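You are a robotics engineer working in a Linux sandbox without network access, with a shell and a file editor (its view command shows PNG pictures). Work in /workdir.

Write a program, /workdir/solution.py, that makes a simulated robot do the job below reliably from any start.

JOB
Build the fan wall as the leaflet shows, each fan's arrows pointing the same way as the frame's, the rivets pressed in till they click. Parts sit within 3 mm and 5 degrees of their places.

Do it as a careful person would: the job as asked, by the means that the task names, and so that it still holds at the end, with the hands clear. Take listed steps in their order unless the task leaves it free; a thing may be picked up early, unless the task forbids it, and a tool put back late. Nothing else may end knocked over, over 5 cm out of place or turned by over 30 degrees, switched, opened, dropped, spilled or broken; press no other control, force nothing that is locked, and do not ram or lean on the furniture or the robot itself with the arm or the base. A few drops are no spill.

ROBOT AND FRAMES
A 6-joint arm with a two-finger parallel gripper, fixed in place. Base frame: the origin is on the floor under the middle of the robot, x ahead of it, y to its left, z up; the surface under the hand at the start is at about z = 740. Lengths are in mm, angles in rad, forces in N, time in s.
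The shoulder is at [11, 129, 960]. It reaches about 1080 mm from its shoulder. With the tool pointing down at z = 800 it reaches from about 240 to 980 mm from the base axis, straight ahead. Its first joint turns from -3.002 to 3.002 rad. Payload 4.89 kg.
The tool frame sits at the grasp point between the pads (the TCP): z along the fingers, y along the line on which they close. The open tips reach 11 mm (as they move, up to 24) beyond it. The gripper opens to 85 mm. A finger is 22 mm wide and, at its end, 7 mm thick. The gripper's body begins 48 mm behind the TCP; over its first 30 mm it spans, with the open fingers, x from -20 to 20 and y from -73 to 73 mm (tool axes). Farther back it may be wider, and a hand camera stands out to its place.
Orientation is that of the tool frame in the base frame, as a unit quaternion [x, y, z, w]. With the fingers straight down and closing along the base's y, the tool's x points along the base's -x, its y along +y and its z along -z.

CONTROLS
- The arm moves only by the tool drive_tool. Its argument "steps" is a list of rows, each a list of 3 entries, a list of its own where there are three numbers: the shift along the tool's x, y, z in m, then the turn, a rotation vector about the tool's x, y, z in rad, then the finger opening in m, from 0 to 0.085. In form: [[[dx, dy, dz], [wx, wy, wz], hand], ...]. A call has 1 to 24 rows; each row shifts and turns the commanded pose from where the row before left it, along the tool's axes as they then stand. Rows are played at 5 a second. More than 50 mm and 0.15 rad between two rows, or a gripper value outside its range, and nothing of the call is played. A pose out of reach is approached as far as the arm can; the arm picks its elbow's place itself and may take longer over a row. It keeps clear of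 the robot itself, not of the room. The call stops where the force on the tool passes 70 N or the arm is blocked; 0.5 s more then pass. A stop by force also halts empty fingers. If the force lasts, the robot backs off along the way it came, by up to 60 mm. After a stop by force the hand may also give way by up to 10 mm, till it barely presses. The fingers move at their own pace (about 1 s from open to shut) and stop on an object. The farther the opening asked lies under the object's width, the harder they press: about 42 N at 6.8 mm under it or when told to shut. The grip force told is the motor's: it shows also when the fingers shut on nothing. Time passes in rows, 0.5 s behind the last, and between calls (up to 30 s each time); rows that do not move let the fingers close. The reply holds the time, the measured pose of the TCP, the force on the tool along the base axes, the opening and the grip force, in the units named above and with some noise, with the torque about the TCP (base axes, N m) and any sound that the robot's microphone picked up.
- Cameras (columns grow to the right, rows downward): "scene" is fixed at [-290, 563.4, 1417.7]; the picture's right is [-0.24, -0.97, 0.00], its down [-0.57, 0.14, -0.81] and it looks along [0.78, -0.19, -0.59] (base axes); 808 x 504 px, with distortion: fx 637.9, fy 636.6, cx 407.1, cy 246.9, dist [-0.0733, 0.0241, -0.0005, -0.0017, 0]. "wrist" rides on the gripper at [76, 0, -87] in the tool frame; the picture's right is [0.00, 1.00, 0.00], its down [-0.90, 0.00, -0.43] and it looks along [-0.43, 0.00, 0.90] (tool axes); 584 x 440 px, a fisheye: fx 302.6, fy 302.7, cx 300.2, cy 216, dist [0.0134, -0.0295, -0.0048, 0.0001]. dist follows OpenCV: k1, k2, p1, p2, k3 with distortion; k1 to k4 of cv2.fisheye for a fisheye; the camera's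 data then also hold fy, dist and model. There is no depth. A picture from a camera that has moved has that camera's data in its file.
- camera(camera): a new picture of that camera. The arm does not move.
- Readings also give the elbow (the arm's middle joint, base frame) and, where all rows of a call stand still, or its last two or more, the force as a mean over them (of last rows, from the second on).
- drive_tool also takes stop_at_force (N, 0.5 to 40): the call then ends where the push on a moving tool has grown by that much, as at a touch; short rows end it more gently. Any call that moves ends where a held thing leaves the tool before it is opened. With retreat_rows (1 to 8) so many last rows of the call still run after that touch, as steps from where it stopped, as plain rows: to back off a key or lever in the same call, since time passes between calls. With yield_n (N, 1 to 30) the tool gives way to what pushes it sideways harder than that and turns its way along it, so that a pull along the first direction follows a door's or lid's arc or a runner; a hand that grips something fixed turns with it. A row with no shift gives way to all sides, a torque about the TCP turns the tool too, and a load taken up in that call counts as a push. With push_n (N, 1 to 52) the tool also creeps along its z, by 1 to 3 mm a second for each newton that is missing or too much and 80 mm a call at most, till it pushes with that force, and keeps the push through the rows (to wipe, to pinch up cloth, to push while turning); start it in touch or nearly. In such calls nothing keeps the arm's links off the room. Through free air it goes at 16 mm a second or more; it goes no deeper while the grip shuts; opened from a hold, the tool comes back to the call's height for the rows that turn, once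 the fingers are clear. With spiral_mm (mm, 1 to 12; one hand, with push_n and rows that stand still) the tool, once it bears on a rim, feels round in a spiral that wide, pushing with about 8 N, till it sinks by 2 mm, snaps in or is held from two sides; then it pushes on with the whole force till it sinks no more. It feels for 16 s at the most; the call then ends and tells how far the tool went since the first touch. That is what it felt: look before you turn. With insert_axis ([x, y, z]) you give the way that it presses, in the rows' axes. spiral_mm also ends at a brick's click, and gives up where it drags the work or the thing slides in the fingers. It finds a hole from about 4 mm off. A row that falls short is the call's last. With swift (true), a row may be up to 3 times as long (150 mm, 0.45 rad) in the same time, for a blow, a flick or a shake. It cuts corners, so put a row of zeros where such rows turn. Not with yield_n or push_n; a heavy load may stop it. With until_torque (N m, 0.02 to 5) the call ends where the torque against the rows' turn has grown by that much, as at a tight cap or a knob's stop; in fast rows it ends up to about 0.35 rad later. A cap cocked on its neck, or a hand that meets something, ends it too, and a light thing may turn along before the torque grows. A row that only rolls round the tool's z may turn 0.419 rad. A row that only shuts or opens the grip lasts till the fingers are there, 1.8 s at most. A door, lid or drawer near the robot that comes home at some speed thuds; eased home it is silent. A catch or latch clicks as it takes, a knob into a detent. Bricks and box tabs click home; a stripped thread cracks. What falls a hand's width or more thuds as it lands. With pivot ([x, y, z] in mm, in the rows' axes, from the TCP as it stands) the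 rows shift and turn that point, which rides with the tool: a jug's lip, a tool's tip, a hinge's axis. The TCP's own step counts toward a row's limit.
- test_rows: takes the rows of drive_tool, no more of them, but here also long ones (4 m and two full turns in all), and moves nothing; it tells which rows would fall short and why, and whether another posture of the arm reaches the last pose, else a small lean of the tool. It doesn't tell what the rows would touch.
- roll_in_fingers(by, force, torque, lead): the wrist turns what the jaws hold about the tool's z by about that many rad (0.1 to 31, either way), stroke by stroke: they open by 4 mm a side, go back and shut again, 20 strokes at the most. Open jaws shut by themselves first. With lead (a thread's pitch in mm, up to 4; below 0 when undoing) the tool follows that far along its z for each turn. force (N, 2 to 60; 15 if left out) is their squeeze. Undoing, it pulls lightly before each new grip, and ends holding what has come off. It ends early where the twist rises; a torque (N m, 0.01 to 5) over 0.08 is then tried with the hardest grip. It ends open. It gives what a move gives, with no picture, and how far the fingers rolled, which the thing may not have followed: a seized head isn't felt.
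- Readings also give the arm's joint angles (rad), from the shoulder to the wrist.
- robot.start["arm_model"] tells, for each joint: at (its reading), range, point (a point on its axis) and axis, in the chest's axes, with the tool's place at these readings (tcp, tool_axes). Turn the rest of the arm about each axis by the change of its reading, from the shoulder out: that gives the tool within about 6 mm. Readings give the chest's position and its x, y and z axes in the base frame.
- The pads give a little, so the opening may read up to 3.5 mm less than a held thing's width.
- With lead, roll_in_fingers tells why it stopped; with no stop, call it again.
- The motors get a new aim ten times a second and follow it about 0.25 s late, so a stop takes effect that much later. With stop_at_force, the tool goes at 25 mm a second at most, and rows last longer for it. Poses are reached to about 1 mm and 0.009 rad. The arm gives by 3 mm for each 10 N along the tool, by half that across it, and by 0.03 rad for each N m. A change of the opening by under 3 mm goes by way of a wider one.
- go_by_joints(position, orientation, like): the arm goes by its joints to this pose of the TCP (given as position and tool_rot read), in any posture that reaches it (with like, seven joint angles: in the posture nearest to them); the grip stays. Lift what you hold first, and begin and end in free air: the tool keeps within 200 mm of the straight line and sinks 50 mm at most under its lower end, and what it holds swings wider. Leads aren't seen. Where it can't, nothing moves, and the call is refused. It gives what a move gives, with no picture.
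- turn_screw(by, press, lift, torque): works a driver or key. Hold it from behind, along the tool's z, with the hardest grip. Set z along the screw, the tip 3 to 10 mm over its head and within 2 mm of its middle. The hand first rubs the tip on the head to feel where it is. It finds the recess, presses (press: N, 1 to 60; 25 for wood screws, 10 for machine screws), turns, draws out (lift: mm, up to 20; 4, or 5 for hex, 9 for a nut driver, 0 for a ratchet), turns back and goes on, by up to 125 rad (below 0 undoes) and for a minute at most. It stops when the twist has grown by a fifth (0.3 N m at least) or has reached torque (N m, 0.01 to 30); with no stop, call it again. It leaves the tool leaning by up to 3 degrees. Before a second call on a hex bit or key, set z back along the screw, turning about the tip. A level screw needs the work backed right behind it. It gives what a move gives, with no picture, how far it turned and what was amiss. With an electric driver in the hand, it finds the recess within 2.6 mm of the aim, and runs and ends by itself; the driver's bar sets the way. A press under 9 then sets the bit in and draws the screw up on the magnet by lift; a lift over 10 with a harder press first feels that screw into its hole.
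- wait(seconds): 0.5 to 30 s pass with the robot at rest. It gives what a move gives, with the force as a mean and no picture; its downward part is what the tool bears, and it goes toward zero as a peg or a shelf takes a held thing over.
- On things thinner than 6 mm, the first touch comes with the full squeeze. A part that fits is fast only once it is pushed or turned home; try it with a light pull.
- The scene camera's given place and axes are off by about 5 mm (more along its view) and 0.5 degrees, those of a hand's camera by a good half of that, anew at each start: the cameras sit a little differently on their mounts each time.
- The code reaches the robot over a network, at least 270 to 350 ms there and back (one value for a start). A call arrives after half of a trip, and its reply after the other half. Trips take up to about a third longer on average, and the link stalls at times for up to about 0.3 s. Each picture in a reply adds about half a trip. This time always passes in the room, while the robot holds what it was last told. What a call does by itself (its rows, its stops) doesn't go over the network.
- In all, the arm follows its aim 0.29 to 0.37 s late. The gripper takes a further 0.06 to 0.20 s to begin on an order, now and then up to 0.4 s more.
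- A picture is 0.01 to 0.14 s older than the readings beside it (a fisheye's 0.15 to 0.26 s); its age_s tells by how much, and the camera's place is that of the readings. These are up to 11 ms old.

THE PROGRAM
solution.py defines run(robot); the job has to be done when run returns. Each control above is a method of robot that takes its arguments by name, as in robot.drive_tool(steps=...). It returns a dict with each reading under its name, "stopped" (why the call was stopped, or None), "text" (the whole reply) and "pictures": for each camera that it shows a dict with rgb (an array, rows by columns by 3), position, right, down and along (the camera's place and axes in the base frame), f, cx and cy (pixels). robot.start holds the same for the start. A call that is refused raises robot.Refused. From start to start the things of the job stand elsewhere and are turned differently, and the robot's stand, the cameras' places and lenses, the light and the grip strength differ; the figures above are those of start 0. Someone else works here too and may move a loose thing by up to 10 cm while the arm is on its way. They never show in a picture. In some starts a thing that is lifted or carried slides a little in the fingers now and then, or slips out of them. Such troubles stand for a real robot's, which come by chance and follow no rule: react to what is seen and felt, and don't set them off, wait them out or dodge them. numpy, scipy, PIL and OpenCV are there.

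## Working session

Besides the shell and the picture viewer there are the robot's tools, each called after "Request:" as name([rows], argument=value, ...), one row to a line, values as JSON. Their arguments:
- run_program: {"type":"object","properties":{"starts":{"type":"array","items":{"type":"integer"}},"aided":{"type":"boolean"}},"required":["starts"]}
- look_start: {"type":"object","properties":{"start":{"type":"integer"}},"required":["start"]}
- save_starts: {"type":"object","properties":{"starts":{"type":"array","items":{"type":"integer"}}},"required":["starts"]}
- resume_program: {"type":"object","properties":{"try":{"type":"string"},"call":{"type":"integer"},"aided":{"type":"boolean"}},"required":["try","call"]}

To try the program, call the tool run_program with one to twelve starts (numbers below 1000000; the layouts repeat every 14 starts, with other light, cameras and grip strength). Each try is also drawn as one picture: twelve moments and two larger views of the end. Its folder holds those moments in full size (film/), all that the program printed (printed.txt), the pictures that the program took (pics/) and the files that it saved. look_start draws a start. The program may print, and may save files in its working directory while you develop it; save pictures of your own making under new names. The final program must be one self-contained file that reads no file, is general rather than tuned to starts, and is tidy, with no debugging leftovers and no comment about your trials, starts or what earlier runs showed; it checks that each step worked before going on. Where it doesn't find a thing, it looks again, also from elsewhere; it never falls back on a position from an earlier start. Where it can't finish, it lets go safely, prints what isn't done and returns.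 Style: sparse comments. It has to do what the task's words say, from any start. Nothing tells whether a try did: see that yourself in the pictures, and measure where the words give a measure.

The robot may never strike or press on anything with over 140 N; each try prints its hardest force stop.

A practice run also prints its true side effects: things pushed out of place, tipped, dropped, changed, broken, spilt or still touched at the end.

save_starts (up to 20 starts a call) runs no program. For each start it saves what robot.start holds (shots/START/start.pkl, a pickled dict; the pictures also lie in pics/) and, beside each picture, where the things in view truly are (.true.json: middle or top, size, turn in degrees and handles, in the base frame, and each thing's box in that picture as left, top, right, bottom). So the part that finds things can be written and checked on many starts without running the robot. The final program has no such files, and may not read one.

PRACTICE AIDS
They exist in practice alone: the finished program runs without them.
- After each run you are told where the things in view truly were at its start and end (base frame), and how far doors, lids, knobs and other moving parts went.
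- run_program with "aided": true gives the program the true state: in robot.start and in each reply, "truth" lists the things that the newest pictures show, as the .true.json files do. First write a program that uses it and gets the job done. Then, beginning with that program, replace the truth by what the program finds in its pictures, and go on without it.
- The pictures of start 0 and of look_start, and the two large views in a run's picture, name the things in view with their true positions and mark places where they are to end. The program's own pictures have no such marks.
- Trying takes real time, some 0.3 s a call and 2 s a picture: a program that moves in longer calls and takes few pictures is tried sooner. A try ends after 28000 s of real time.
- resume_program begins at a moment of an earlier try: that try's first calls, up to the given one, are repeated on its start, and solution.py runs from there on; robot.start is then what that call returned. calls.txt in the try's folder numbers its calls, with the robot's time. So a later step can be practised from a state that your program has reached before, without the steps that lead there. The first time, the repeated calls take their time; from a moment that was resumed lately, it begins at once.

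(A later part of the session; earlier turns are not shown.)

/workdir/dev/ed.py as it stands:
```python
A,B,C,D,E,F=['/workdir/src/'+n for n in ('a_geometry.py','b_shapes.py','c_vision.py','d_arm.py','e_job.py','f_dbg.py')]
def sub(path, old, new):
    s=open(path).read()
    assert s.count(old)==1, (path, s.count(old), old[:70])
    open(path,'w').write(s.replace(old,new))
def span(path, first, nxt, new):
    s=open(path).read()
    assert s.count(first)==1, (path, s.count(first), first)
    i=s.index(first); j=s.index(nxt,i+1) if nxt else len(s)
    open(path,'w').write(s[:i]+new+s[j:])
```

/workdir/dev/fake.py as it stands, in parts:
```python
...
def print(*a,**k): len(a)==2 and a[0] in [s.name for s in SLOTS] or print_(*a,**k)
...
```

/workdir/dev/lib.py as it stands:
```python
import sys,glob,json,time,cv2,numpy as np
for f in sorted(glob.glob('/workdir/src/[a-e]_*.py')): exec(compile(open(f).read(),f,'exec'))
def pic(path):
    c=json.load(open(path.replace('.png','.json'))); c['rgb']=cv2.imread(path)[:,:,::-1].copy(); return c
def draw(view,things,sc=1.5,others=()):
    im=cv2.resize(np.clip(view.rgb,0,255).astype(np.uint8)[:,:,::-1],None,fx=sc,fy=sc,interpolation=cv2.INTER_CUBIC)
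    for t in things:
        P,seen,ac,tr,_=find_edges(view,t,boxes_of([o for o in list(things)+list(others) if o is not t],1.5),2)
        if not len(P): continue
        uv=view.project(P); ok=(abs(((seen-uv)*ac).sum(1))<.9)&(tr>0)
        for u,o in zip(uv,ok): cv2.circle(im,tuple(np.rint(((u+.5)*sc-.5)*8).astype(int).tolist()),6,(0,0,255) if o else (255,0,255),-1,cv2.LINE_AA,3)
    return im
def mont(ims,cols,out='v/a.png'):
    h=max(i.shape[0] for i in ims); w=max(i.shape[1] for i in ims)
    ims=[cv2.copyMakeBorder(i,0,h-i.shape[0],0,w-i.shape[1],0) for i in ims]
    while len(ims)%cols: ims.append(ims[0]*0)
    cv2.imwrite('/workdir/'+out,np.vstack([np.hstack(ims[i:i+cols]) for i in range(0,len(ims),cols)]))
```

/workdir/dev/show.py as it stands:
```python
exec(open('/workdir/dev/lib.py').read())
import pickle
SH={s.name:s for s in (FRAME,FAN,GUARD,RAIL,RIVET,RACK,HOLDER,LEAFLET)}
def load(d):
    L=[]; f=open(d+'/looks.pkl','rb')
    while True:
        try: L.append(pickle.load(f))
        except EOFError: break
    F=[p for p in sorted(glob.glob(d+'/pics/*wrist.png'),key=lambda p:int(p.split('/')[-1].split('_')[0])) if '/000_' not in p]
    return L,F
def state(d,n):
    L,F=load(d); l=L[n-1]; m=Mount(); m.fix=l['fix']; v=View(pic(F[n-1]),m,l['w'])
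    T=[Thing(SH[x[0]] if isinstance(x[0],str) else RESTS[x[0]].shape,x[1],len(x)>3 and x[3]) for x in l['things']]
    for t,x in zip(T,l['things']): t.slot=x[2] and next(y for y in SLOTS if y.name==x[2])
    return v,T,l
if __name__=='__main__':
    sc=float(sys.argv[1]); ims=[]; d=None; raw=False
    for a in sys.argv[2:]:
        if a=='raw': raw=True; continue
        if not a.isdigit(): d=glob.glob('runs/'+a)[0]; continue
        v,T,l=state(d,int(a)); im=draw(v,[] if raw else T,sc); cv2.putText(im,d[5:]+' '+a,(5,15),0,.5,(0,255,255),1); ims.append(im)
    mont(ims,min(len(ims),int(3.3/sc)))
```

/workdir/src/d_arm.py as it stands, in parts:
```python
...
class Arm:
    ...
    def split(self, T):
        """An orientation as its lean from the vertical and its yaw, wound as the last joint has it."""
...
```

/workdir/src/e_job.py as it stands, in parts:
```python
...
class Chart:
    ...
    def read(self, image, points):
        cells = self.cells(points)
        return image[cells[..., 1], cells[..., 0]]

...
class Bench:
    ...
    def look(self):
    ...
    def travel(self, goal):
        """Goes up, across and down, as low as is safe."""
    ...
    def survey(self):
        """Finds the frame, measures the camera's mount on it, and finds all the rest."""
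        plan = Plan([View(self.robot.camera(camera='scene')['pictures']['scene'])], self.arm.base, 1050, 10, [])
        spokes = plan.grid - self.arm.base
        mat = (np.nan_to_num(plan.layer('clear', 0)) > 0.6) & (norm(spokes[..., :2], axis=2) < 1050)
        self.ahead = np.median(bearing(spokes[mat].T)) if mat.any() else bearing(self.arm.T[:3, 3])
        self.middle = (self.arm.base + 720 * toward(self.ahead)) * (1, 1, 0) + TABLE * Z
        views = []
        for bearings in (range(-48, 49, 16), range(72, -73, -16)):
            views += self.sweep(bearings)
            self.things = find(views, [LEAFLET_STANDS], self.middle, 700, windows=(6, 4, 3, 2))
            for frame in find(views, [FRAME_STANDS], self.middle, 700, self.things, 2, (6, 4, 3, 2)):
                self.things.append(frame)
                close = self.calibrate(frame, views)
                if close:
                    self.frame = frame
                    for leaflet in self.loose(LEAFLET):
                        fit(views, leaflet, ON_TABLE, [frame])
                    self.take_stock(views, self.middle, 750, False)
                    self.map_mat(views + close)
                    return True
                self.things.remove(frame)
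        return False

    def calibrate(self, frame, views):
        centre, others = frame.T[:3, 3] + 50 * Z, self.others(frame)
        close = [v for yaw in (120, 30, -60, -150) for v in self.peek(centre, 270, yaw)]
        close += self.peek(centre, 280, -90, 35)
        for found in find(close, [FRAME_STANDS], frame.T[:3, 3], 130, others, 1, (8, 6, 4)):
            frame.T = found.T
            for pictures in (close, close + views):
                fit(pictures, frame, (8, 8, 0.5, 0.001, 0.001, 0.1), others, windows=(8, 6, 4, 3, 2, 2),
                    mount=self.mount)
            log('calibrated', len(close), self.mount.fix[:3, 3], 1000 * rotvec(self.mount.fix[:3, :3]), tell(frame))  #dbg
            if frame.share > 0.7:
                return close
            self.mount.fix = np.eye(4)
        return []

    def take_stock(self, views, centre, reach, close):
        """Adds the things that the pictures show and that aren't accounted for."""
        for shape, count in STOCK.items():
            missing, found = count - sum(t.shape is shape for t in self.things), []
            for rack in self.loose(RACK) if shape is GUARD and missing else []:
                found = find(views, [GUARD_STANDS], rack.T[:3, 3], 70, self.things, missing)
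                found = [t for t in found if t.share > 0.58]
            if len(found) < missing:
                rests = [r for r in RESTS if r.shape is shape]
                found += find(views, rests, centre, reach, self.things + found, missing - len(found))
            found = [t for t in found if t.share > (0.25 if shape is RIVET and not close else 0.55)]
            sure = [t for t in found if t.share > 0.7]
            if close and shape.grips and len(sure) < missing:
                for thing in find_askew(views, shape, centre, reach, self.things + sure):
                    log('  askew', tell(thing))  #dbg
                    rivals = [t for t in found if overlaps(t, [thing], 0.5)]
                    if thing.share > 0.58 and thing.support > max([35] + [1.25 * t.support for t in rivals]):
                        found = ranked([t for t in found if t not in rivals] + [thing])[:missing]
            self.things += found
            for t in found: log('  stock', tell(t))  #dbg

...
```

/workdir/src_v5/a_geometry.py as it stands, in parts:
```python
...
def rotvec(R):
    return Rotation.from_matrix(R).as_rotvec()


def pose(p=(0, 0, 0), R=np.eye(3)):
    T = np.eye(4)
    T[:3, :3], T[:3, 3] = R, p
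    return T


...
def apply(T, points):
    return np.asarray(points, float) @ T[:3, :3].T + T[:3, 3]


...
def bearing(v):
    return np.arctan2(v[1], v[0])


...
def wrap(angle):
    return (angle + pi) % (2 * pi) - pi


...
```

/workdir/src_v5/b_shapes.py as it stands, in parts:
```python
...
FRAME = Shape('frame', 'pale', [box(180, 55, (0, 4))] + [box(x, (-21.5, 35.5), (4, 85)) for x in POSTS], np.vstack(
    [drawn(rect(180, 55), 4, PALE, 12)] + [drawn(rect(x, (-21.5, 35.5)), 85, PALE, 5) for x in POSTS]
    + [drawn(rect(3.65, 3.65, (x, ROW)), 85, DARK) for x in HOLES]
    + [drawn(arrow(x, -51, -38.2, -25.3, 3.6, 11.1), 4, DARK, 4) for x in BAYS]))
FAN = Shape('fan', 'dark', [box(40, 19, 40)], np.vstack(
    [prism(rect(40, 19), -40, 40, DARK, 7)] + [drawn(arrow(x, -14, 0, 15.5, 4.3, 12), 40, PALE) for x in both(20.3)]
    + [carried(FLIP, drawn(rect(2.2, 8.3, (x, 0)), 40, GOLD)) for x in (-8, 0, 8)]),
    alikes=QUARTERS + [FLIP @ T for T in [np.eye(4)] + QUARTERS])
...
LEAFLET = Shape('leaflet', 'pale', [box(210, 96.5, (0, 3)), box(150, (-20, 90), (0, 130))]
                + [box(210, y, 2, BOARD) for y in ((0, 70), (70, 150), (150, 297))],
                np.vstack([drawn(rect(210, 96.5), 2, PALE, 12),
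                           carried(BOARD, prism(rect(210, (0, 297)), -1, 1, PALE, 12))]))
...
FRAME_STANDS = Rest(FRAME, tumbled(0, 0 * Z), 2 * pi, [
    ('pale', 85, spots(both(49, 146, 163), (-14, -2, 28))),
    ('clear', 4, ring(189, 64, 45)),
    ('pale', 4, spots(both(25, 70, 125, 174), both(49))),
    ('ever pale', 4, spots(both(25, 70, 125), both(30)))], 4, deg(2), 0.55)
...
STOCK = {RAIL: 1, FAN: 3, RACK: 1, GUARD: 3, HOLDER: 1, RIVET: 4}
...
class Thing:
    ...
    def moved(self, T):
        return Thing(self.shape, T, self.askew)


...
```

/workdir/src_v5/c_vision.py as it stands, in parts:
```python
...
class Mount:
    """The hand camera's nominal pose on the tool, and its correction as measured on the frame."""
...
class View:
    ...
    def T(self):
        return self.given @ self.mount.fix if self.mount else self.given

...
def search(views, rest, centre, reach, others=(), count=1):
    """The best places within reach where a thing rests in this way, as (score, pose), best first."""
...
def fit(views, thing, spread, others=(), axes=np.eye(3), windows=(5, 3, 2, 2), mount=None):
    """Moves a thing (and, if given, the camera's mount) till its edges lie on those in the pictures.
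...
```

Request:
run_program(starts=[1053,2054,3055,4056,5057,6058,7059,8060], aided=true)

```text
start 1053: the program ran to its end; ended at 1278 s after 680 calls; force stops 0; side effects: none; picture: runs/021_start1053/film.png
truly, at the start (base frame, mm): fan frame middle [554.0, 512.0, 787.0], turned -45.0 degrees; bay fan middle [493.0, 855.0, 780.0], turned -15.0 degrees; finger guard middle [761.0, 291.0, 794.0], turned -32.0 degrees; bay fan middle [269.0, 595.0, 780.0], turned 39.0 degrees; finger guard middle [785.0, 330.0, 794.0], turned -32.0 degrees; bay fan middle [369.0, 737.0, 780.0], turned 136.0 degrees; finger guard middle [809.0, 368.0, 794.0], turned -32.0 degrees; top rail middle [430.0, 417.0, 758.0], turned 138.0 degrees; push rivet middle [956.0, 425.0, 748.0], turned 157.0 degrees; push rivet middle [829.0, 467.0, 748.0], turned -116.0 degrees; push rivet middle [804.0, 175.0, 748.0], turned -51.0 degrees; push rivet middle [572.0, 273.0, 748.0], turned 178.0 degrees; rivet holder middle [697.0, 202.0, 753.0], turned -45.0 degrees; guard rack middle [785.0, 330.0, 749.0], turned -32.0 degrees
truly, at the end (base frame, mm): fan frame middle [555.0, 513.0, 787.0], turned -45.0 degrees; bay fan middle [633.0, 452.0, 784.0], turned -45.0 degrees; finger guard middle [614.0, 434.0, 792.0], turned -45.0 degrees; bay fan middle [494.0, 591.0, 784.0], turned -45.0 degrees; finger guard middle [545.0, 503.0, 792.0], turned -45.0 degrees; bay fan middle [563.0, 522.0, 784.0], turned -45.0 degrees; finger guard middle [475.0, 572.0, 792.0], turned -45.0 degrees; top rail middle [562.0, 521.0, 843.0], turned 135.0 degrees; push rivet middle [667.0, 417.0, 831.0], turned 137.0 degrees; push rivet middle [528.0, 556.0, 831.0], turned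 117.0 degrees; push rivet middle [598.0, 486.0, 831.0], turned -42.0 degrees; push rivet middle [459.0, 625.0, 831.0], turned 137.0 degrees; guard rack middle [785.0, 330.0, 749.0], turned -32.0 degrees; rivet holder middle [697.0, 202.0, 753.0], turned -45.0 degrees; leaflet middle [810.0, 704.0, 873.0], turned -42.0 degrees
fan 2 stopped in row 24: the held thing left t
fan 2 stopped in row 11: the held thing left t
fan 3 the fan has slipped out
fan 3 stopped in row 2: the held thing left th
rivet 3 the rivet is not where it was

start 2054: the program ran to its end; ended at 293 s after 144 calls; force stops 0; side effects: none; picture: runs/021_start2054/film.png
truly, at the start (base frame, mm): fan frame middle [545.0, 483.0, 787.0], turned 119.0 degrees; bay fan middle [276.0, 794.0, 780.0], turned 50.0 degrees; finger guard middle [714.0, 196.0, 794.0], turned -52.0 degrees; bay fan middle [292.0, 490.0, 780.0], turned 34.0 degrees; finger guard middle [750.0, 224.0, 794.0], turned -52.0 degrees; bay fan middle [243.0, 656.0, 780.0], turned -75.0 degrees; finger guard middle [786.0, 251.0, 794.0], turned -52.0 degrees; top rail middle [460.0, 344.0, 758.0], turned -37.0 degrees; push rivet middle [625.0, 149.0, 748.0], turned 49.0 degrees; push rivet middle [798.0, 419.0, 748.0], turned 49.0 degrees; push rivet middle [804.0, 148.0, 748.0], turned -66.0 degrees; push rivet middle [897.0, 64.0, 748.0], turned 89.0 degrees; rivet holder middle [697.0, 131.0, 753.0], turned -45.0 degrees; guard rack middle [750.0, 224.0, 749.0], turned -52.0 degrees
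truly, at the end (base frame, mm): fan frame middle [545.0, 483.0, 787.0], turned 119.0 degrees; bay fan middle [276.0, 794.0, 780.0], turned 50.0 degrees; finger guard middle [714.0, 196.0, 794.0], turned -52.0 degrees; bay fan middle [292.0, 490.0, 780.0], turned 34.0 degrees; finger guard middle [750.0, 224.0, 794.0], turned -52.0 degrees; bay fan middle [243.0, 656.0, 780.0], turned -75.0 degrees; finger guard middle [786.0, 251.0, 794.0], turned -52.0 degrees; top rail middle [460.0, 344.0, 758.0], turned -37.0 degrees; push rivet middle [625.0, 149.0, 748.0], turned 49.0 degrees; push rivet middle [798.0, 419.0, 748.0], turned 49.0 degrees; push rivet middle [804.0, 148.0, 748.0], turned -66.0 degrees; push rivet middle [897.0, 64.0, 748.0], turned 89.0 degrees; rivet holder middle [697.0, 131.0, 753.0], turned -45.0 degrees; guard rack middle [750.0, 224.0, 749.0], turned -52.0 degrees
Gave up: no clear way
Traceback (most recent call last):
  File "solution.py", line 1806, in build
    found = self.survey()
  File "solution.py", line 1192, in survey
    views += self.sweep(bearings)
             ~~~~~~~~~~^^^^^^^^^^
  File "solution.py", line 1179, in sweep
    self.travel(pose(eye - R @ Mount.nominal[:3, 3], R))
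    ~~~~~~~~~~~^^^^^^^^^^^^^^^^^^^^^^^^^^^^^^^^^^^^^^^^^
  File "solution.py", line 1108, in travel
    raise Stuck('no clear way')
<run_path>.Stuck: no clear way

During handling of the above exception, another exception occurred:

Traceback (most recent call last):
  File "solution.py", line 1831, in run
    builder.build(left)
    ~~~~~~~~~~~~~^^^^^^
  File "solution.py", line 1809, in build
    found = self.survey()
  File "solution.py", line 1192, in survey
    views += self.sweep(bearings)
             ~~~~~~~~~~^^^^^^^^^^
  File "solution.py", line 1179, in sweep
    self.travel(pose(eye - R @ Mount.nominal[:3, 3], R))
    ~~~~~~~~~~~^^^^^^^^^^^^^^^^^^^^^^^^^^^^^^^^^^^^^^^^^
  File "solution.py", line 1108, in travel
    raise Stuck('no clear way')
<run_path>.Stuck: no clear way
Not done: fan 1, fan 2, fan 3, guard 1, guard 2, guard 3, the top rail, rivet 1, rivet 2, rivet 3, rivet 4

start 3055: the program ran to its end; ended at 930 s after 523 calls; force stops 0; side effects: none; picture: runs/021_start3055/film.png
truly, at the start (base frame, mm): fan frame middle [554.0, 512.0, 787.0], turned -45.0 degrees; bay fan middle [493.0, 855.0, 780.0], turned -15.0 degrees; finger guard middle [761.0, 291.0, 794.0], turned -32.0 degrees; bay fan middle [269.0, 595.0, 780.0], turned 39.0 degrees; finger guard middle [785.0, 330.0, 794.0], turned -32.0 degrees; bay fan middle [369.0, 737.0, 780.0], turned 136.0 degrees; finger guard middle [809.0, 368.0, 794.0], turned -32.0 degrees; top rail middle [430.0, 417.0, 758.0], turned 138.0 degrees; push rivet middle [956.0, 425.0, 748.0], turned 157.0 degrees; push rivet middle [829.0, 467.0, 748.0], turned -116.0 degrees; push rivet middle [804.0, 175.0, 748.0], turned -51.0 degrees; push rivet middle [572.0, 273.0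, 748.0], turned 178.0 degrees
truly, at the end (base frame, mm): fan frame middle [554.0, 512.0, 787.0], turned -45.0 degrees; bay fan middle [632.0, 452.0, 784.0], turned -45.0 degrees; finger guard middle [544.0, 501.0, 792.0], turned -45.0 degrees; bay fan middle [493.0, 589.0, 784.0], turned -45.0 degrees; finger guard middle [614.0, 432.0, 792.0], turned -45.0 degrees; bay fan middle [563.0, 521.0, 784.0], turned -45.0 degrees; finger guard middle [474.0, 571.0, 792.0], turned -45.0 degrees; top rail middle [563.0, 521.0, 843.0], turned 135.0 degrees; push rivet middle [667.0, 417.0, 831.0], turned 124.0 degrees; push rivet middle [528.0, 555.0, 831.0], turned 117.0 degrees; push rivet middle [597.0, 486.0, 831.0], turned 151.0 degrees; push rivet middle [459.0, 624.0, 831.0], turned 132.0 degrees; guard rack middle [785.0, 330.0, 749.0], turned -32.0 degrees; rivet holder middle [697.0, 202.0, 753.0], turned -45.0 degrees; leaflet middle [810.0, 704.0, 873.0], turned -42.0 degrees

start 4056: the program ran to its end; ended at 1096 s after 621 calls; force stops 0; side effects: none; picture: runs/021_start4056/film.png
truly, at the start (base frame, mm): fan frame middle [545.0, 483.0, 787.0], turned 119.0 degrees; bay fan middle [276.0, 794.0, 780.0], turned 50.0 degrees; finger guard middle [714.0, 196.0, 794.0], turned -52.0 degrees; bay fan middle [292.0, 490.0, 780.0], turned 34.0 degrees; finger guard middle [750.0, 224.0, 794.0], turned -52.0 degrees; bay fan middle [243.0, 656.0, 780.0], turned -75.0 degrees; finger guard middle [786.0, 251.0, 794.0], turned -52.0 degrees; top rail middle [460.0, 344.0, 758.0], turned -37.0 degrees; push rivet middle [625.0, 149.0, 748.0], turned 49.0 degrees; push rivet middle [798.0, 419.0, 748.0], turned 49.0 degrees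; push rivet middle [804.0, 148.0, 748.0], turned -66.0 degrees; push rivet middle [897.0, 64.0, 748.0], turned 89.0 degrees
truly, at the end (base frame, mm): fan frame middle [544.0, 483.0, 787.0], turned 119.0 degrees; bay fan middle [582.0, 391.0, 784.0], turned 120.0 degrees; finger guard middle [557.0, 490.0, 792.0], turned -61.0 degrees; bay fan middle [534.0, 477.0, 784.0], turned 120.0 degrees; finger guard middle [605.0, 404.0, 792.0], turned -61.0 degrees; bay fan middle [486.0, 563.0, 784.0], turned 119.0 degrees; finger guard middle [509.0, 575.0, 792.0], turned -60.0 degrees; top rail middle [534.0, 478.0, 843.0], turned -61.0 degrees; push rivet middle [462.0, 605.0, 831.0], turned 103.0 degrees; push rivet middle [558.0, 434.0, 831.0], turned 123.0 degrees; push rivet middle [606.0, 349.0, 831.0], turned 120.0 degrees; push rivet middle [510.0, 520.0, 831.0], turned 43.0 degrees; leaflet middle [839.0, 590.0, 873.0], turned -51.0 degrees
rivet 2 the rivet is not where it was

start 5057: the program ran to its end; ended at 993 s after 562 calls; force stops 0; side effects: none; picture: runs/021_start5057/film.png
truly, at the start (base frame, mm): fan frame middle [554.0, 512.0, 787.0], turned -45.0 degrees; bay fan middle [493.0, 855.0, 780.0], turned -15.0 degrees; finger guard middle [761.0, 291.0, 794.0], turned -32.0 degrees; bay fan middle [269.0, 595.0, 780.0], turned 39.0 degrees; finger guard middle [785.0, 330.0, 794.0], turned -32.0 degrees; bay fan middle [369.0, 737.0, 780.0], turned 136.0 degrees; finger guard middle [809.0, 368.0, 794.0], turned -32.0 degrees; top rail middle [430.0, 417.0, 758.0], turned 138.0 degrees; push rivet middle [956.0, 425.0, 748.0], turned 157.0 degrees; push rivet middle [829.0, 467.0, 748.0], turned -116.0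 degrees; push rivet middle [804.0, 175.0, 748.0], turned -51.0 degrees; push rivet middle [572.0, 273.0, 748.0], turned 178.0 degrees
truly, at the end (base frame, mm): fan frame middle [555.0, 512.0, 787.0], turned -45.0 degrees; bay fan middle [632.0, 451.0, 784.0], turned -45.0 degrees; finger guard middle [613.0, 432.0, 792.0], turned -45.0 degrees; bay fan middle [493.0, 590.0, 784.0], turned -45.0 degrees; finger guard middle [475.0, 571.0, 792.0], turned -45.0 degrees; bay fan middle [563.0, 520.0, 784.0], turned -45.0 degrees; finger guard middle [545.0, 502.0, 792.0], turned -45.0 degrees; top rail middle [563.0, 521.0, 843.0], turned 135.0 degrees; push rivet middle [667.0, 417.0, 831.0], turned 150.0 degrees; push rivet middle [528.0, 555.0, 831.0], turned 108.0 degrees; push rivet middle [598.0, 486.0, 831.0], turned 152.0 degrees; push rivet middle [459.0, 624.0, 831.0], turned 131.0 degrees; guard rack middle [785.0, 329.0, 749.0], turned -32.0 degrees; rivet holder middle [697.0, 202.0, 753.0], turned -45.0 degrees; leaflet middle [810.0, 704.0, 873.0], turned -42.0 degrees

start 6058: the program ran to its end; ended at 1482 s after 797 calls; force stops 0; side effects: none; picture: runs/021_start6058/film.png
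truly, at the start (base frame, mm): fan frame middle [545.0, 483.0, 787.0], turned 119.0 degrees; bay fan middle [276.0, 794.0, 780.0], turned 50.0 degrees; finger guard middle [714.0, 196.0, 794.0], turned -52.0 degrees; bay fan middle [292.0, 490.0, 780.0], turned 34.0 degrees; finger guard middle [750.0, 224.0, 794.0], turned -52.0 degrees; bay fan middle [243.0, 656.0, 780.0], turned -75.0 degrees; finger guard middle [786.0, 251.0, 794.0], turned -52.0 degrees; top rail middle [460.0, 344.0, 758.0], turned -37.0 degrees; push rivet middle [625.0, 149.0, 748.0], turned 49.0 degrees; push rivet middle [798.0, 419.0, 748.0], turned 49.0 degrees; push rivet middle [804.0, 148.0, 748.0], turned -66.0 degrees; push rivet middle [897.0, 64.0, 748.0], turned 89.0 degrees; rivet holder middle [697.0, 131.0, 753.0], turned -45.0 degrees; guard rack middle [750.0, 224.0, 749.0], turned -52.0 degrees
truly, at the end (base frame, mm): fan frame middle [545.0, 483.0, 787.0], turned 119.0 degrees; bay fan middle [487.0, 562.0, 784.0], turned 119.0 degrees; finger guard middle [558.0, 490.0, 792.0], turned -61.0 degrees; bay fan middle [582.0, 392.0, 784.0], turned 119.0 degrees; finger guard middle [605.0, 405.0, 792.0], turned -61.0 degrees; bay fan middle [534.0, 477.0, 784.0], turned 120.0 degrees; finger guard middle [509.0, 575.0, 792.0], turned -61.0 degrees; top rail middle [535.0, 477.0, 843.0], turned -61.0 degrees; push rivet middle [462.0, 605.0, 831.0], turned 45.0 degrees; push rivet middle [510.0, 520.0, 831.0], turned 116.0 degrees; push rivet middle [607.0, 349.0, 831.0], turned 118.0 degrees; push rivet middle [558.0, 434.0, 831.0], turned 89.0 degrees; leaflet middle [839.0, 590.0, 873.0], turned -51.0 degrees
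fan 1 stopped in row 22: the held thing left t
fan 2 stopped in row 12: the held thing left t
fan 3 stopped in row 8: the held thing left th
fan 3 stopped in row 9: the held thing left th
rivet 4 the rivet is not where it was

start 7059: the program ran to its end; ended at 1332 s after 696 calls; force stops 0; side effects: none; picture: runs/021_start7059/film.png
truly, at the start (base frame, mm): fan frame middle [554.0, 512.0, 787.0], turned -45.0 degrees; bay fan middle [493.0, 855.0, 780.0], turned -15.0 degrees; finger guard middle [761.0, 291.0, 794.0], turned -32.0 degrees; bay fan middle [269.0, 595.0, 780.0], turned 39.0 degrees; finger guard middle [785.0, 330.0, 794.0], turned -32.0 degrees; bay fan middle [369.0, 737.0, 780.0], turned 136.0 degrees; finger guard middle [809.0, 368.0, 794.0], turned -32.0 degrees; top rail middle [430.0, 417.0, 758.0], turned 138.0 degrees; push rivet middle [956.0, 425.0, 748.0], turned 157.0 degrees; push rivet middle [829.0, 467.0, 748.0], turned -116.0 degrees; push rivet middle [804.0, 175.0, 748.0], turned -51.0 degrees; push rivet middle [572.0, 273.0, 748.0], turned 178.0 degrees; rivet holder middle [697.0, 202.0, 753.0], turned -45.0 degrees; guard rack middle [785.0, 330.0, 749.0], turned -32.0 degrees
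truly, at the end (base frame, mm): fan frame middle [554.0, 512.0, 787.0], turned -45.0 degrees; bay fan middle [632.0, 451.0, 784.0], turned -45.0 degrees; finger guard middle [613.0, 432.0, 792.0], turned -45.0 degrees; bay fan middle [493.0, 589.0, 784.0], turned -45.0 degrees; finger guard middle [543.0, 502.0, 792.0], turned -45.0 degrees; bay fan middle [563.0, 520.0, 784.0], turned -45.0 degrees; finger guard middle [474.0, 570.0, 792.0], turned -45.0 degrees; top rail middle [562.0, 520.0, 843.0], turned 135.0 degrees; push rivet middle [667.0, 417.0, 831.0], turned 149.0 degrees; push rivet middle [528.0, 555.0, 831.0], turned 118.0 degrees; push rivet middle [597.0, 486.0, 831.0], turned 152.0 degrees; push rivet middle [458.0, 624.0, 831.0], turned 131.0 degrees; guard rack middle [784.0, 329.0, 749.0], turned -32.0 degrees; rivet holder middle [697.0, 202.0, 753.0], turned -45.0 degrees; leaflet middle [810.0, 704.0, 873.0], turned -42.0 degrees
fan 2 stopped in row 24: the held thing left t
guard 1 stopped in row 10: the held thing left t
guard 1 stopped in row 16: the held thing left t

start 8060: the program ran to its end; ended at 1099 s after 603 calls; force stops 0; side effects: none; picture: runs/021_start8060/film.png
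truly, at the start (base frame, mm): fan frame middle [545.0, 483.0, 787.0], turned 119.0 degrees; bay fan middle [276.0, 794.0, 780.0], turned 50.0 degrees; finger guard middle [714.0, 196.0, 794.0], turned -52.0 degrees; bay fan middle [292.0, 490.0, 780.0], turned 34.0 degrees; finger guard middle [750.0, 224.0, 794.0], turned -52.0 degrees; bay fan middle [243.0, 656.0, 780.0], turned -75.0 degrees; finger guard middle [786.0, 251.0, 794.0], turned -52.0 degrees; top rail middle [460.0, 344.0, 758.0], turned -37.0 degrees; push rivet middle [625.0, 149.0, 748.0], turned 49.0 degrees; push rivet middle [798.0, 419.0, 748.0], turned 49.0 degrees; push rivet middle [804.0, 148.0, 748.0], turned -66.0 degrees; push rivet middle [897.0, 64.0, 748.0], turned 89.0 degrees
truly, at the end (base frame, mm): fan frame middle [545.0, 483.0, 787.0], turned 119.0 degrees; bay fan middle [583.0, 392.0, 784.0], turned 120.0 degrees; finger guard middle [606.0, 404.0, 792.0], turned -61.0 degrees; bay fan middle [535.0, 477.0, 784.0], turned 119.0 degrees; finger guard middle [558.0, 491.0, 792.0], turned -61.0 degrees; bay fan middle [486.0, 563.0, 784.0], turned 120.0 degrees; finger guard middle [509.0, 576.0, 792.0], turned -61.0 degrees; top rail middle [535.0, 477.0, 843.0], turned -61.0 degrees; push rivet middle [462.0, 605.0, 831.0], turned 72.0 degrees; push rivet middle [559.0, 435.0, 831.0], turned 180.0 degrees; push rivet middle [607.0, 349.0, 831.0], turned 116.0 degrees; push rivet middle [510.0, 520.0, 831.0], turned 118.0 degrees; leaflet middle [839.0, 590.0, 873.0], turned -51.0 degrees
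rivet 2 the rivet is not where it was
rivet 4 the rivet is not where it was
```

```bash
cd /workdir; grep -vE "^    " runs/021_start2054/log.txt | cut -c1-170 | head -60; python dev/show.py 0.9 021_start2054 3 4 8 9 10 12
```

```text
  travel 0 short 0.0 to [779.8, -153.9, 1144.2]
  look 1 t 6.8 w 85.2
  travel 0 short 0.0 to [794.3, 50.5, 1144.2]
  look 2 t 11.9 w 85.2
  travel 0 short 0.0 to [751.9, 251.0, 1144.2]
  look 3 t 17.0 w 85.2
  travel 0 short 0.0 to [655.9, 432.0, 1144.2]
  look 4 t 22.1 w 85.2
  travel 0 short 0.0 to [513.7, 579.6, 1144.2]
  look 5 t 27.2 w 85.2
  travel 0 short 0.0 to [336.4, 682.2, 1144.2]
  look 6 t 32.3 w 85.2
  travel 0 short 0.0 to [137.6, 732.0, 1144.2]
  look 7 t 37.5 w 85.2
  travel 0 short 0.0 to [585.6, 472.4, 953.2]
  look 8 t 66.2 w 85.2
  travel 0 short 0.0 to [527.0, 438.1, 953.2]
  look 9 t 73.2 w 85.2
  travel 0 short 0.0 to [492.8, 496.7, 953.2]
  look 10 t 80.4 w 85.2
  travel 0 short 0.0 to [551.4, 531.0, 953.2]
  look 11 t 87.6 w 85.2
  travel 0 short 0.0 to [432.0, 452.0, 930.6]
  look 12 t 94.5 w 85.2
calibrated 5 [2.0, 3.0, -4.5] [-7.4, -2.7, -0.7] frame(0) q0.66 [591.7, 396.6, 787.1] truth[-47.5, 85.4, -0.1] tilt 0
  travel 0 short 0.0 to [685.3, -101.0, 953.2]
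  look 13 t 111.4 w 85.2
  travel 0 short 0.0 to [621.7, -77.3, 953.2]
  look 14 t 118.6 w 85.2
  travel 0 short 0.0 to [645.3, -13.7, 953.2]
  look 15 t 125.8 w 85.2
  travel 0 short 0.0 to [709.0, -37.4, 953.2]
  look 16 t 132.9 w 85.2
  travel 0 short 0.0 to [572.3, 5.0, 930.6]
  look 17 t 139.8 w 85.2
calibrated 5 [1.3, 7.0, -11.0] [-6.6, 1.1, 0.9] frame(0) q0.09 [754.3, -155.2, 786.1] truth[-210.0, 637.2, 0.9] tilt 0
  travel 0 short 0.0 to [572.3, 5.0, 940.0]
  travel 0 short 0.0 to [788.7, -104.0, 1144.2]
  look 18 t 152.8 w 85.2
  travel 0 short 0.0 to [789.1, 100.9, 1144.2]
  look 19 t 158.0 w 85.2
  travel 0 short 0.0 to [733.0, 298.0, 1144.2]
  look 20 t 163.1 w 85.2
  travel 0 short 0.0 to [624.8, 472.0, 1144.2]
  look 21 t 168.2 w 85.2
  travel 0 short 0.0 to [472.7, 609.4, 1144.2]
  look 22 t 173.4 w 85.2
  travel 0 short 0.0 to [288.8, 699.6, 1144.2]
  look 23 t 178.5 w 85.2
  travel 0 short 0.0 to [87.0, 735.6, 1144.2]
  look 24 t 183.6 w 85.2
  travel 0 short 0.0 to [585.2, 472.6, 953.2]
  look 25 t 212.6 w 85.2
  travel 0 short 0.0 to [526.6, 438.3, 953.2]
  look 26 t 219.7 w 85.2
  travel 0 short 0.0 to [492.3, 496.8, 953.2]
  look 27 t 226.9 w 85.2
  travel 0 short 0.0 to [550.9, 531.1, 953.2]
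  look 28 t 234.0 w 85.2
  travel 0 short 0.0 to [431.7, 452.1, 930.6]
```

View /workdir/v/a.png

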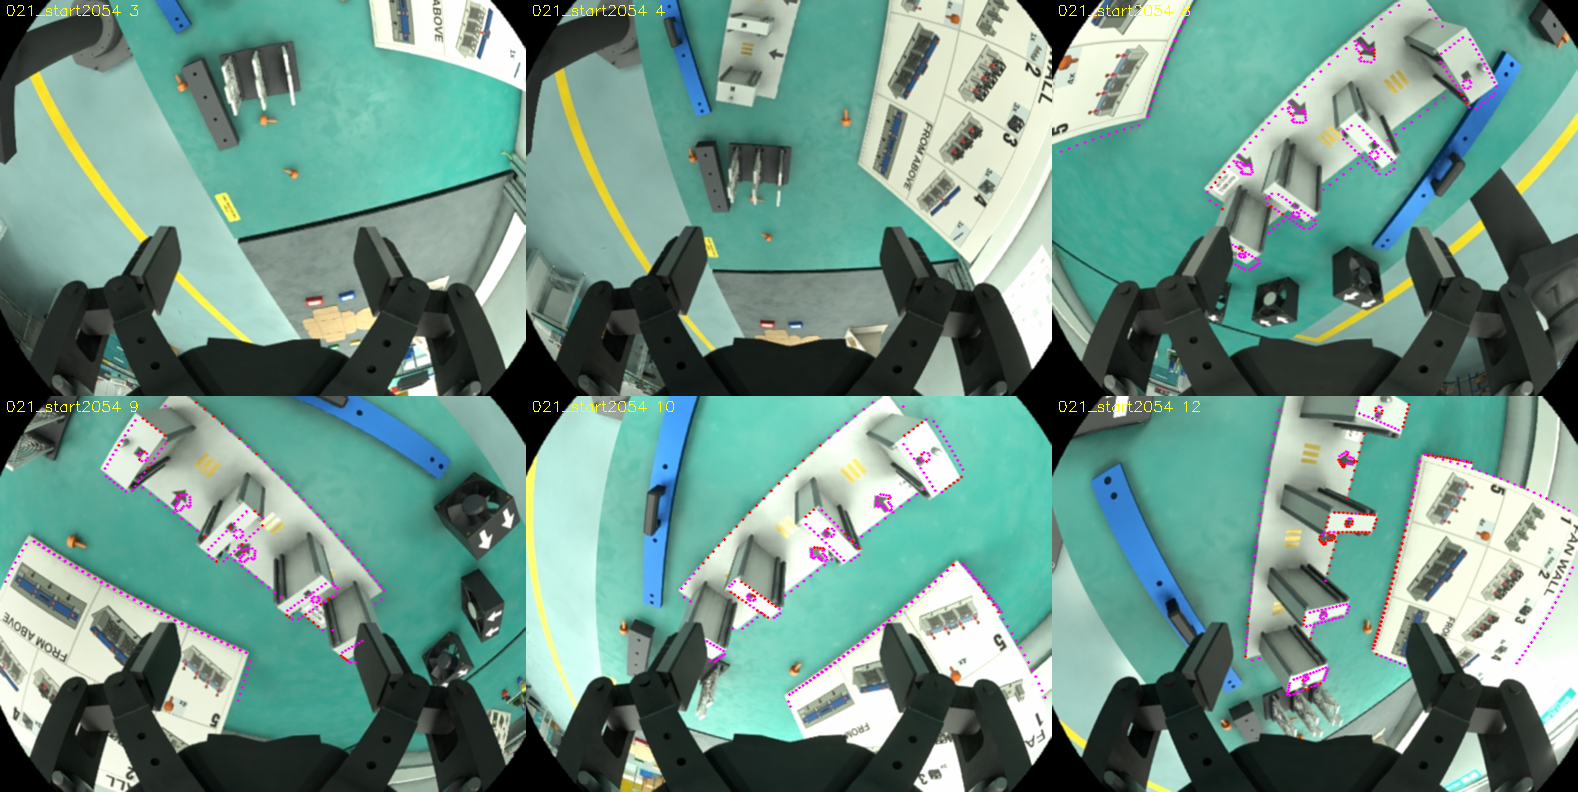

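```bash
cd /workdir; python - <<'EOF'
exec(open('dev/ed.py').read())
span(E, "    def calibrate(self, frame, views):", "    def take_stock(", '''    def calibrate(self, frame, views):
        """Fits the frame and the camera's mount together; gives the close pictures if they agree."""
        centre, others, trials = frame.T[:3, 3] + 50 * Z, self.others(frame), []
        close = [v for yaw in (120, 30, -60, -150) for v in self.peek(centre, 270, yaw)]
        close += self.peek(centre, 280, -90, 35)
        places = [frame.T] + [place for _, place in search(close, FRAME_STANDS, frame.T[:3, 3], 130, others, 3)]
        for place, way in product(places, FRAME_STANDS.ways):
            trial = frame.moved(place @ way)
            for pictures in (close, close + views):
                fit(pictures, trial, (8, 8, 0.5, 0.001, 0.001, 0.1), others, windows=(9, 6, 4, 3, 2, 2),
                    mount=self.mount)
            log('calibrated', len(close), self.mount.fix[:3, 3], 1000 * rotvec(self.mount.fix[:3, :3]), tell(trial), round(trial.support))  #dbg
            trials.append((trial, self.mount.fix))
            self.mount.fix = np.eye(4)
        best, fix = max(trials, key=lambda t: t[0].support)
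        if best.share < 0.7:
            return []
        frame.T, self.mount.fix = best.T, fix
        return close

''')
sub(E, """            self.travel(pose(eye - R @ Mount.nominal[:3, 3], R))
            views.append(self.look())
""", """            with suppress(Stuck):
                self.travel(pose(eye - R @ Mount.nominal[:3, 3], R))
                views.append(self.look())
""")
sub(E, "(range(-48, 49, 16), range(72, -73, -16))", "(range(-48, 49, 16), (8, 40, 72, 56, 24, -8, -40, -72, -56, -24))")
EOF
cat > dev/survey.py <<'EOF'
import sys
args=sys.argv[1:]
exec(open('/workdir/dev/show.py').read().split("if __name__")[0])
LOG=[]
def log(*a): LOG.append(a)
def tell(t): return (t.share,t.T)
NAMES={'frame': 'fan frame', 'fan': 'bay fan', 'guard': 'finger guard', 'top rail': 'top rail', 'rivet': 'push rivet', 'rack': 'guard rack', 'holder': 'rivet holder', 'leaflet': 'leaflet'}
class R:
    def __init__(s,d): s.d=d; s.start=pickle.load(open('shots/0/start.pkl','rb'))
    def camera(s,camera): return {'pictures':{'scene':pic(s.d+'/pics/001_scene.png')}}
def note(r): pass
class B(Builder):
    def nxt(s):
        s.n+=1; return View(pic(s.F[s.n-1]),s.mount,85)
    def sweep(s,b=None):
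        if s.n: raise SystemError
        return [s.nxt() for _ in range(7)]
    def peek(s,*a): return [s.nxt()]
    def take_stock(s,*a):
        if 'stock' in args: super().take_stock(*a)
    def map_mat(s,*a): pass
for d in sorted(sum((glob.glob('runs/'+a) for a in args if '_' in a),[])):
    L,F=load(d); b=B(R(d)); b.F=F; b.n=0; LOG.clear(); t0=time.process_time()
    try: ok=b.survey()
    except SystemError: ok=False
    C=[a for a in LOG if a[0]=='calibrated']; truth=[u for l in L[:12] for u in l['truth']]
    s='%s %s %ds'%(d[5:],ok,time.process_time()-t0)
    s+=' '+' '.join('%.2f'%a[4][0] for a in C[:8])
    for t in b.things if ok else []:
        p=apply(t.T,(0,0,{'rivet':-9.25,'guard':8.5,'top rail':18,'frame':47,'rack':9.5,'holder':13}.get(t.shape.name,0)))
        U=[u for u in truth if u['name']==NAMES[t.shape.name]]
        if not U: continue
        u=min(U,key=lambda u:norm(p-u['centre'])); e=norm((p-u['centre'])[:2]); dy=np.degrees(wrap(bearing(t.T[:3,0])-deg(u['yaw'])))
        if t.shape is FRAME: s+=' | e%.1f y%.1f'%(e,dy)
        elif t.shape is LEAFLET: s+=' L%.0f y%.0f q%.2f'%(e,dy,t.share)
        elif e>4 or (t.shape is FAN and abs(dy)>5): s+=' BAD %s %.0f %.0f'%(t.shape.name,e,dy)
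    if 'stock' in args: s+=' missing %s'%[k.name for k,n in STOCK.items() if sum(t.shape is k for t in b.things)<n]
    print(s,flush=True)
EOF
(timeout 570 python dev/survey.py '020_*' '019_*' > v/c1.txt 2>&1 &); timeout 570 python dev/survey.py '021_*' '018_*' 2>&1 | tail -20; cat v/c1.txt
```

```text
018_start28 True 18s 0.97 0.49 0.97 0.49 0.61 0.32 0.69 0.33 L2 y0 q0.60 | e1.5 y0.3
018_start29 True 20s 0.95 0.45 0.95 0.45 0.67 0.32 0.65 0.21 L2 y-0 q0.79 | e1.6 y0.3
018_start30 True 24s 0.97 0.50 0.97 0.50 0.62 0.33 0.69 0.35 L1 y-0 q0.66 | e0.9 y-0.3
018_start31 True 23s 0.96 0.49 0.96 0.49 0.67 0.33 0.62 0.32 L4 y0 q0.76 | e1.4 y0.1
018_start32 True 23s 0.98 0.49 0.98 0.49 0.61 0.32 0.69 0.35 L3 y0 q0.69 | e1.1 y-0.5
018_start33 True 21s 0.97 0.50 0.97 0.50 0.67 0.32 0.62 0.32 L3 y0 q0.78 | e0.5 y-0.5
018_start34 True 19s 0.96 0.47 0.96 0.47 0.64 0.31 0.69 0.33 L3 y-0 q0.72 | e1.5 y0.0
018_start37 True 20s 0.96 0.51 0.96 0.51 0.64 0.34 0.67 0.33 L3 y-0 q0.76 | e0.7 y0.0
021_start1053 True 19s 0.96 0.48 0.96 0.48 0.68 0.33 0.32 0.63 L2 y0 q0.74 | e0.5 y0.1
021_start2054 True 21s 0.96 0.45 0.96 0.45 0.67 0.31 0.66 0.30 L1 y0 q0.70 | e1.6 y0.3
021_start3055 True 23s 0.97 0.50 0.97 0.50 0.67 0.19 0.65 0.34 L3 y0 q0.78 | e1.5 y0.1
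021_start4056 True 22s 0.96 0.46 0.96 0.46 0.66 0.30 0.65 0.30 L1 y0 q0.76 | e0.6 y0.4
021_start5057 True 24s 0.97 0.49 0.97 0.49 0.69 0.34 0.65 0.32 L3 y0 q0.76 | e1.3 y0.1
021_start6058 True 24s 0.97 0.46 0.97 0.46 0.67 0.31 0.64 0.30 L1 y0 q0.71 | e0.7 y0.4
021_start7059 True 24s 0.97 0.49 0.97 0.49 0.68 0.20 0.62 0.26 L4 y0 q0.78 | e1.3 y0.1
021_start8060 True 25s 0.97 0.45 0.97 0.45 0.66 0.30 0.66 0.30 L3 y0 q0.72 | e1.1 y0.4
019_start38 True 17s 0.97 0.46 0.97 0.46 0.66 0.30 0.66 0.31 L1 y0 q0.74 | e1.6 y0.4
019_start39 True 23s 0.98 0.52 0.98 0.52 0.63 0.35 0.69 0.35 L4 y-0 q0.95 | e0.9 y0.3
019_start40 True 21s 0.91 0.34 0.90 0.48 0.58 0.31 0.64 0.31 L2 y0 q0.78 | e0.9 y-0.1
019_start41 True 22s 0.96 0.48 0.96 0.48 0.63 0.32 0.68 0.34 L1 y0 q0.73 | e1.8 y-0.4
019_start42 True 21s 0.95 0.48 0.95 0.48 0.63 0.32 0.65 0.31 L1 y1 q0.62 | e0.5 y0.4
019_start43 True 22s 0.98 0.47 0.98 0.47 0.70 0.33 0.68 0.22 L3 y-0 q0.81 | e0.8 y0.4
019_start45 True 20s 0.96 0.50 0.96 0.50 0.67 0.33 0.63 0.33 L2 y0 q0.77 | e0.8 y0.1
019_start49 True 19s 0.98 0.50 0.98 0.50 0.71 0.35 0.66 0.34 L0 y-0 q0.62 | e1.3 y0.0
020_start39 True 22s 0.98 0.53 0.98 0.53 0.63 0.35 0.69 0.35 L4 y-0 q0.93 | e0.8 y0.3
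020_start44 True 23s 0.95 0.50 0.95 0.50 0.63 0.35 0.65 0.33 L2 y0 q0.66 | e1.3 y-0.3
020_start46 True 22s 0.95 0.48 0.95 0.48 0.61 0.31 0.68 0.34 L2 y0 q0.62 | e1.2 y0.5
020_start47 True 22s 0.96 0.49 0.96 0.49 0.68 0.33 0.61 0.31 L4 y0 q0.76 | e1.4 y-0.5
020_start48 True 24s 0.97 0.48 0.97 0.48 0.63 0.32 0.66 0.32 L2 y-0 q0.74 | e0.4 y0.1
020_start50 True 25s 0.98 0.50 0.98 0.50 0.65 0.26 0.68 0.24 L2 y0 q0.63 | e0.9 y0.1
020_start51 True 23s 0.96 0.51 0.96 0.51 0.63 0.35 0.67 0.33 L3 y-0 q0.76 | e0.8 y0.0
```

```bash
cd /workdir; sed -i 's/        if best.share < 0.7:/        if best.share < 0.77:/' src/e_job.py; grep -n "0.77" src/e_job.py; python dev/build.py
```

```text
243:        if best.share < 0.77:
1873 lines
```

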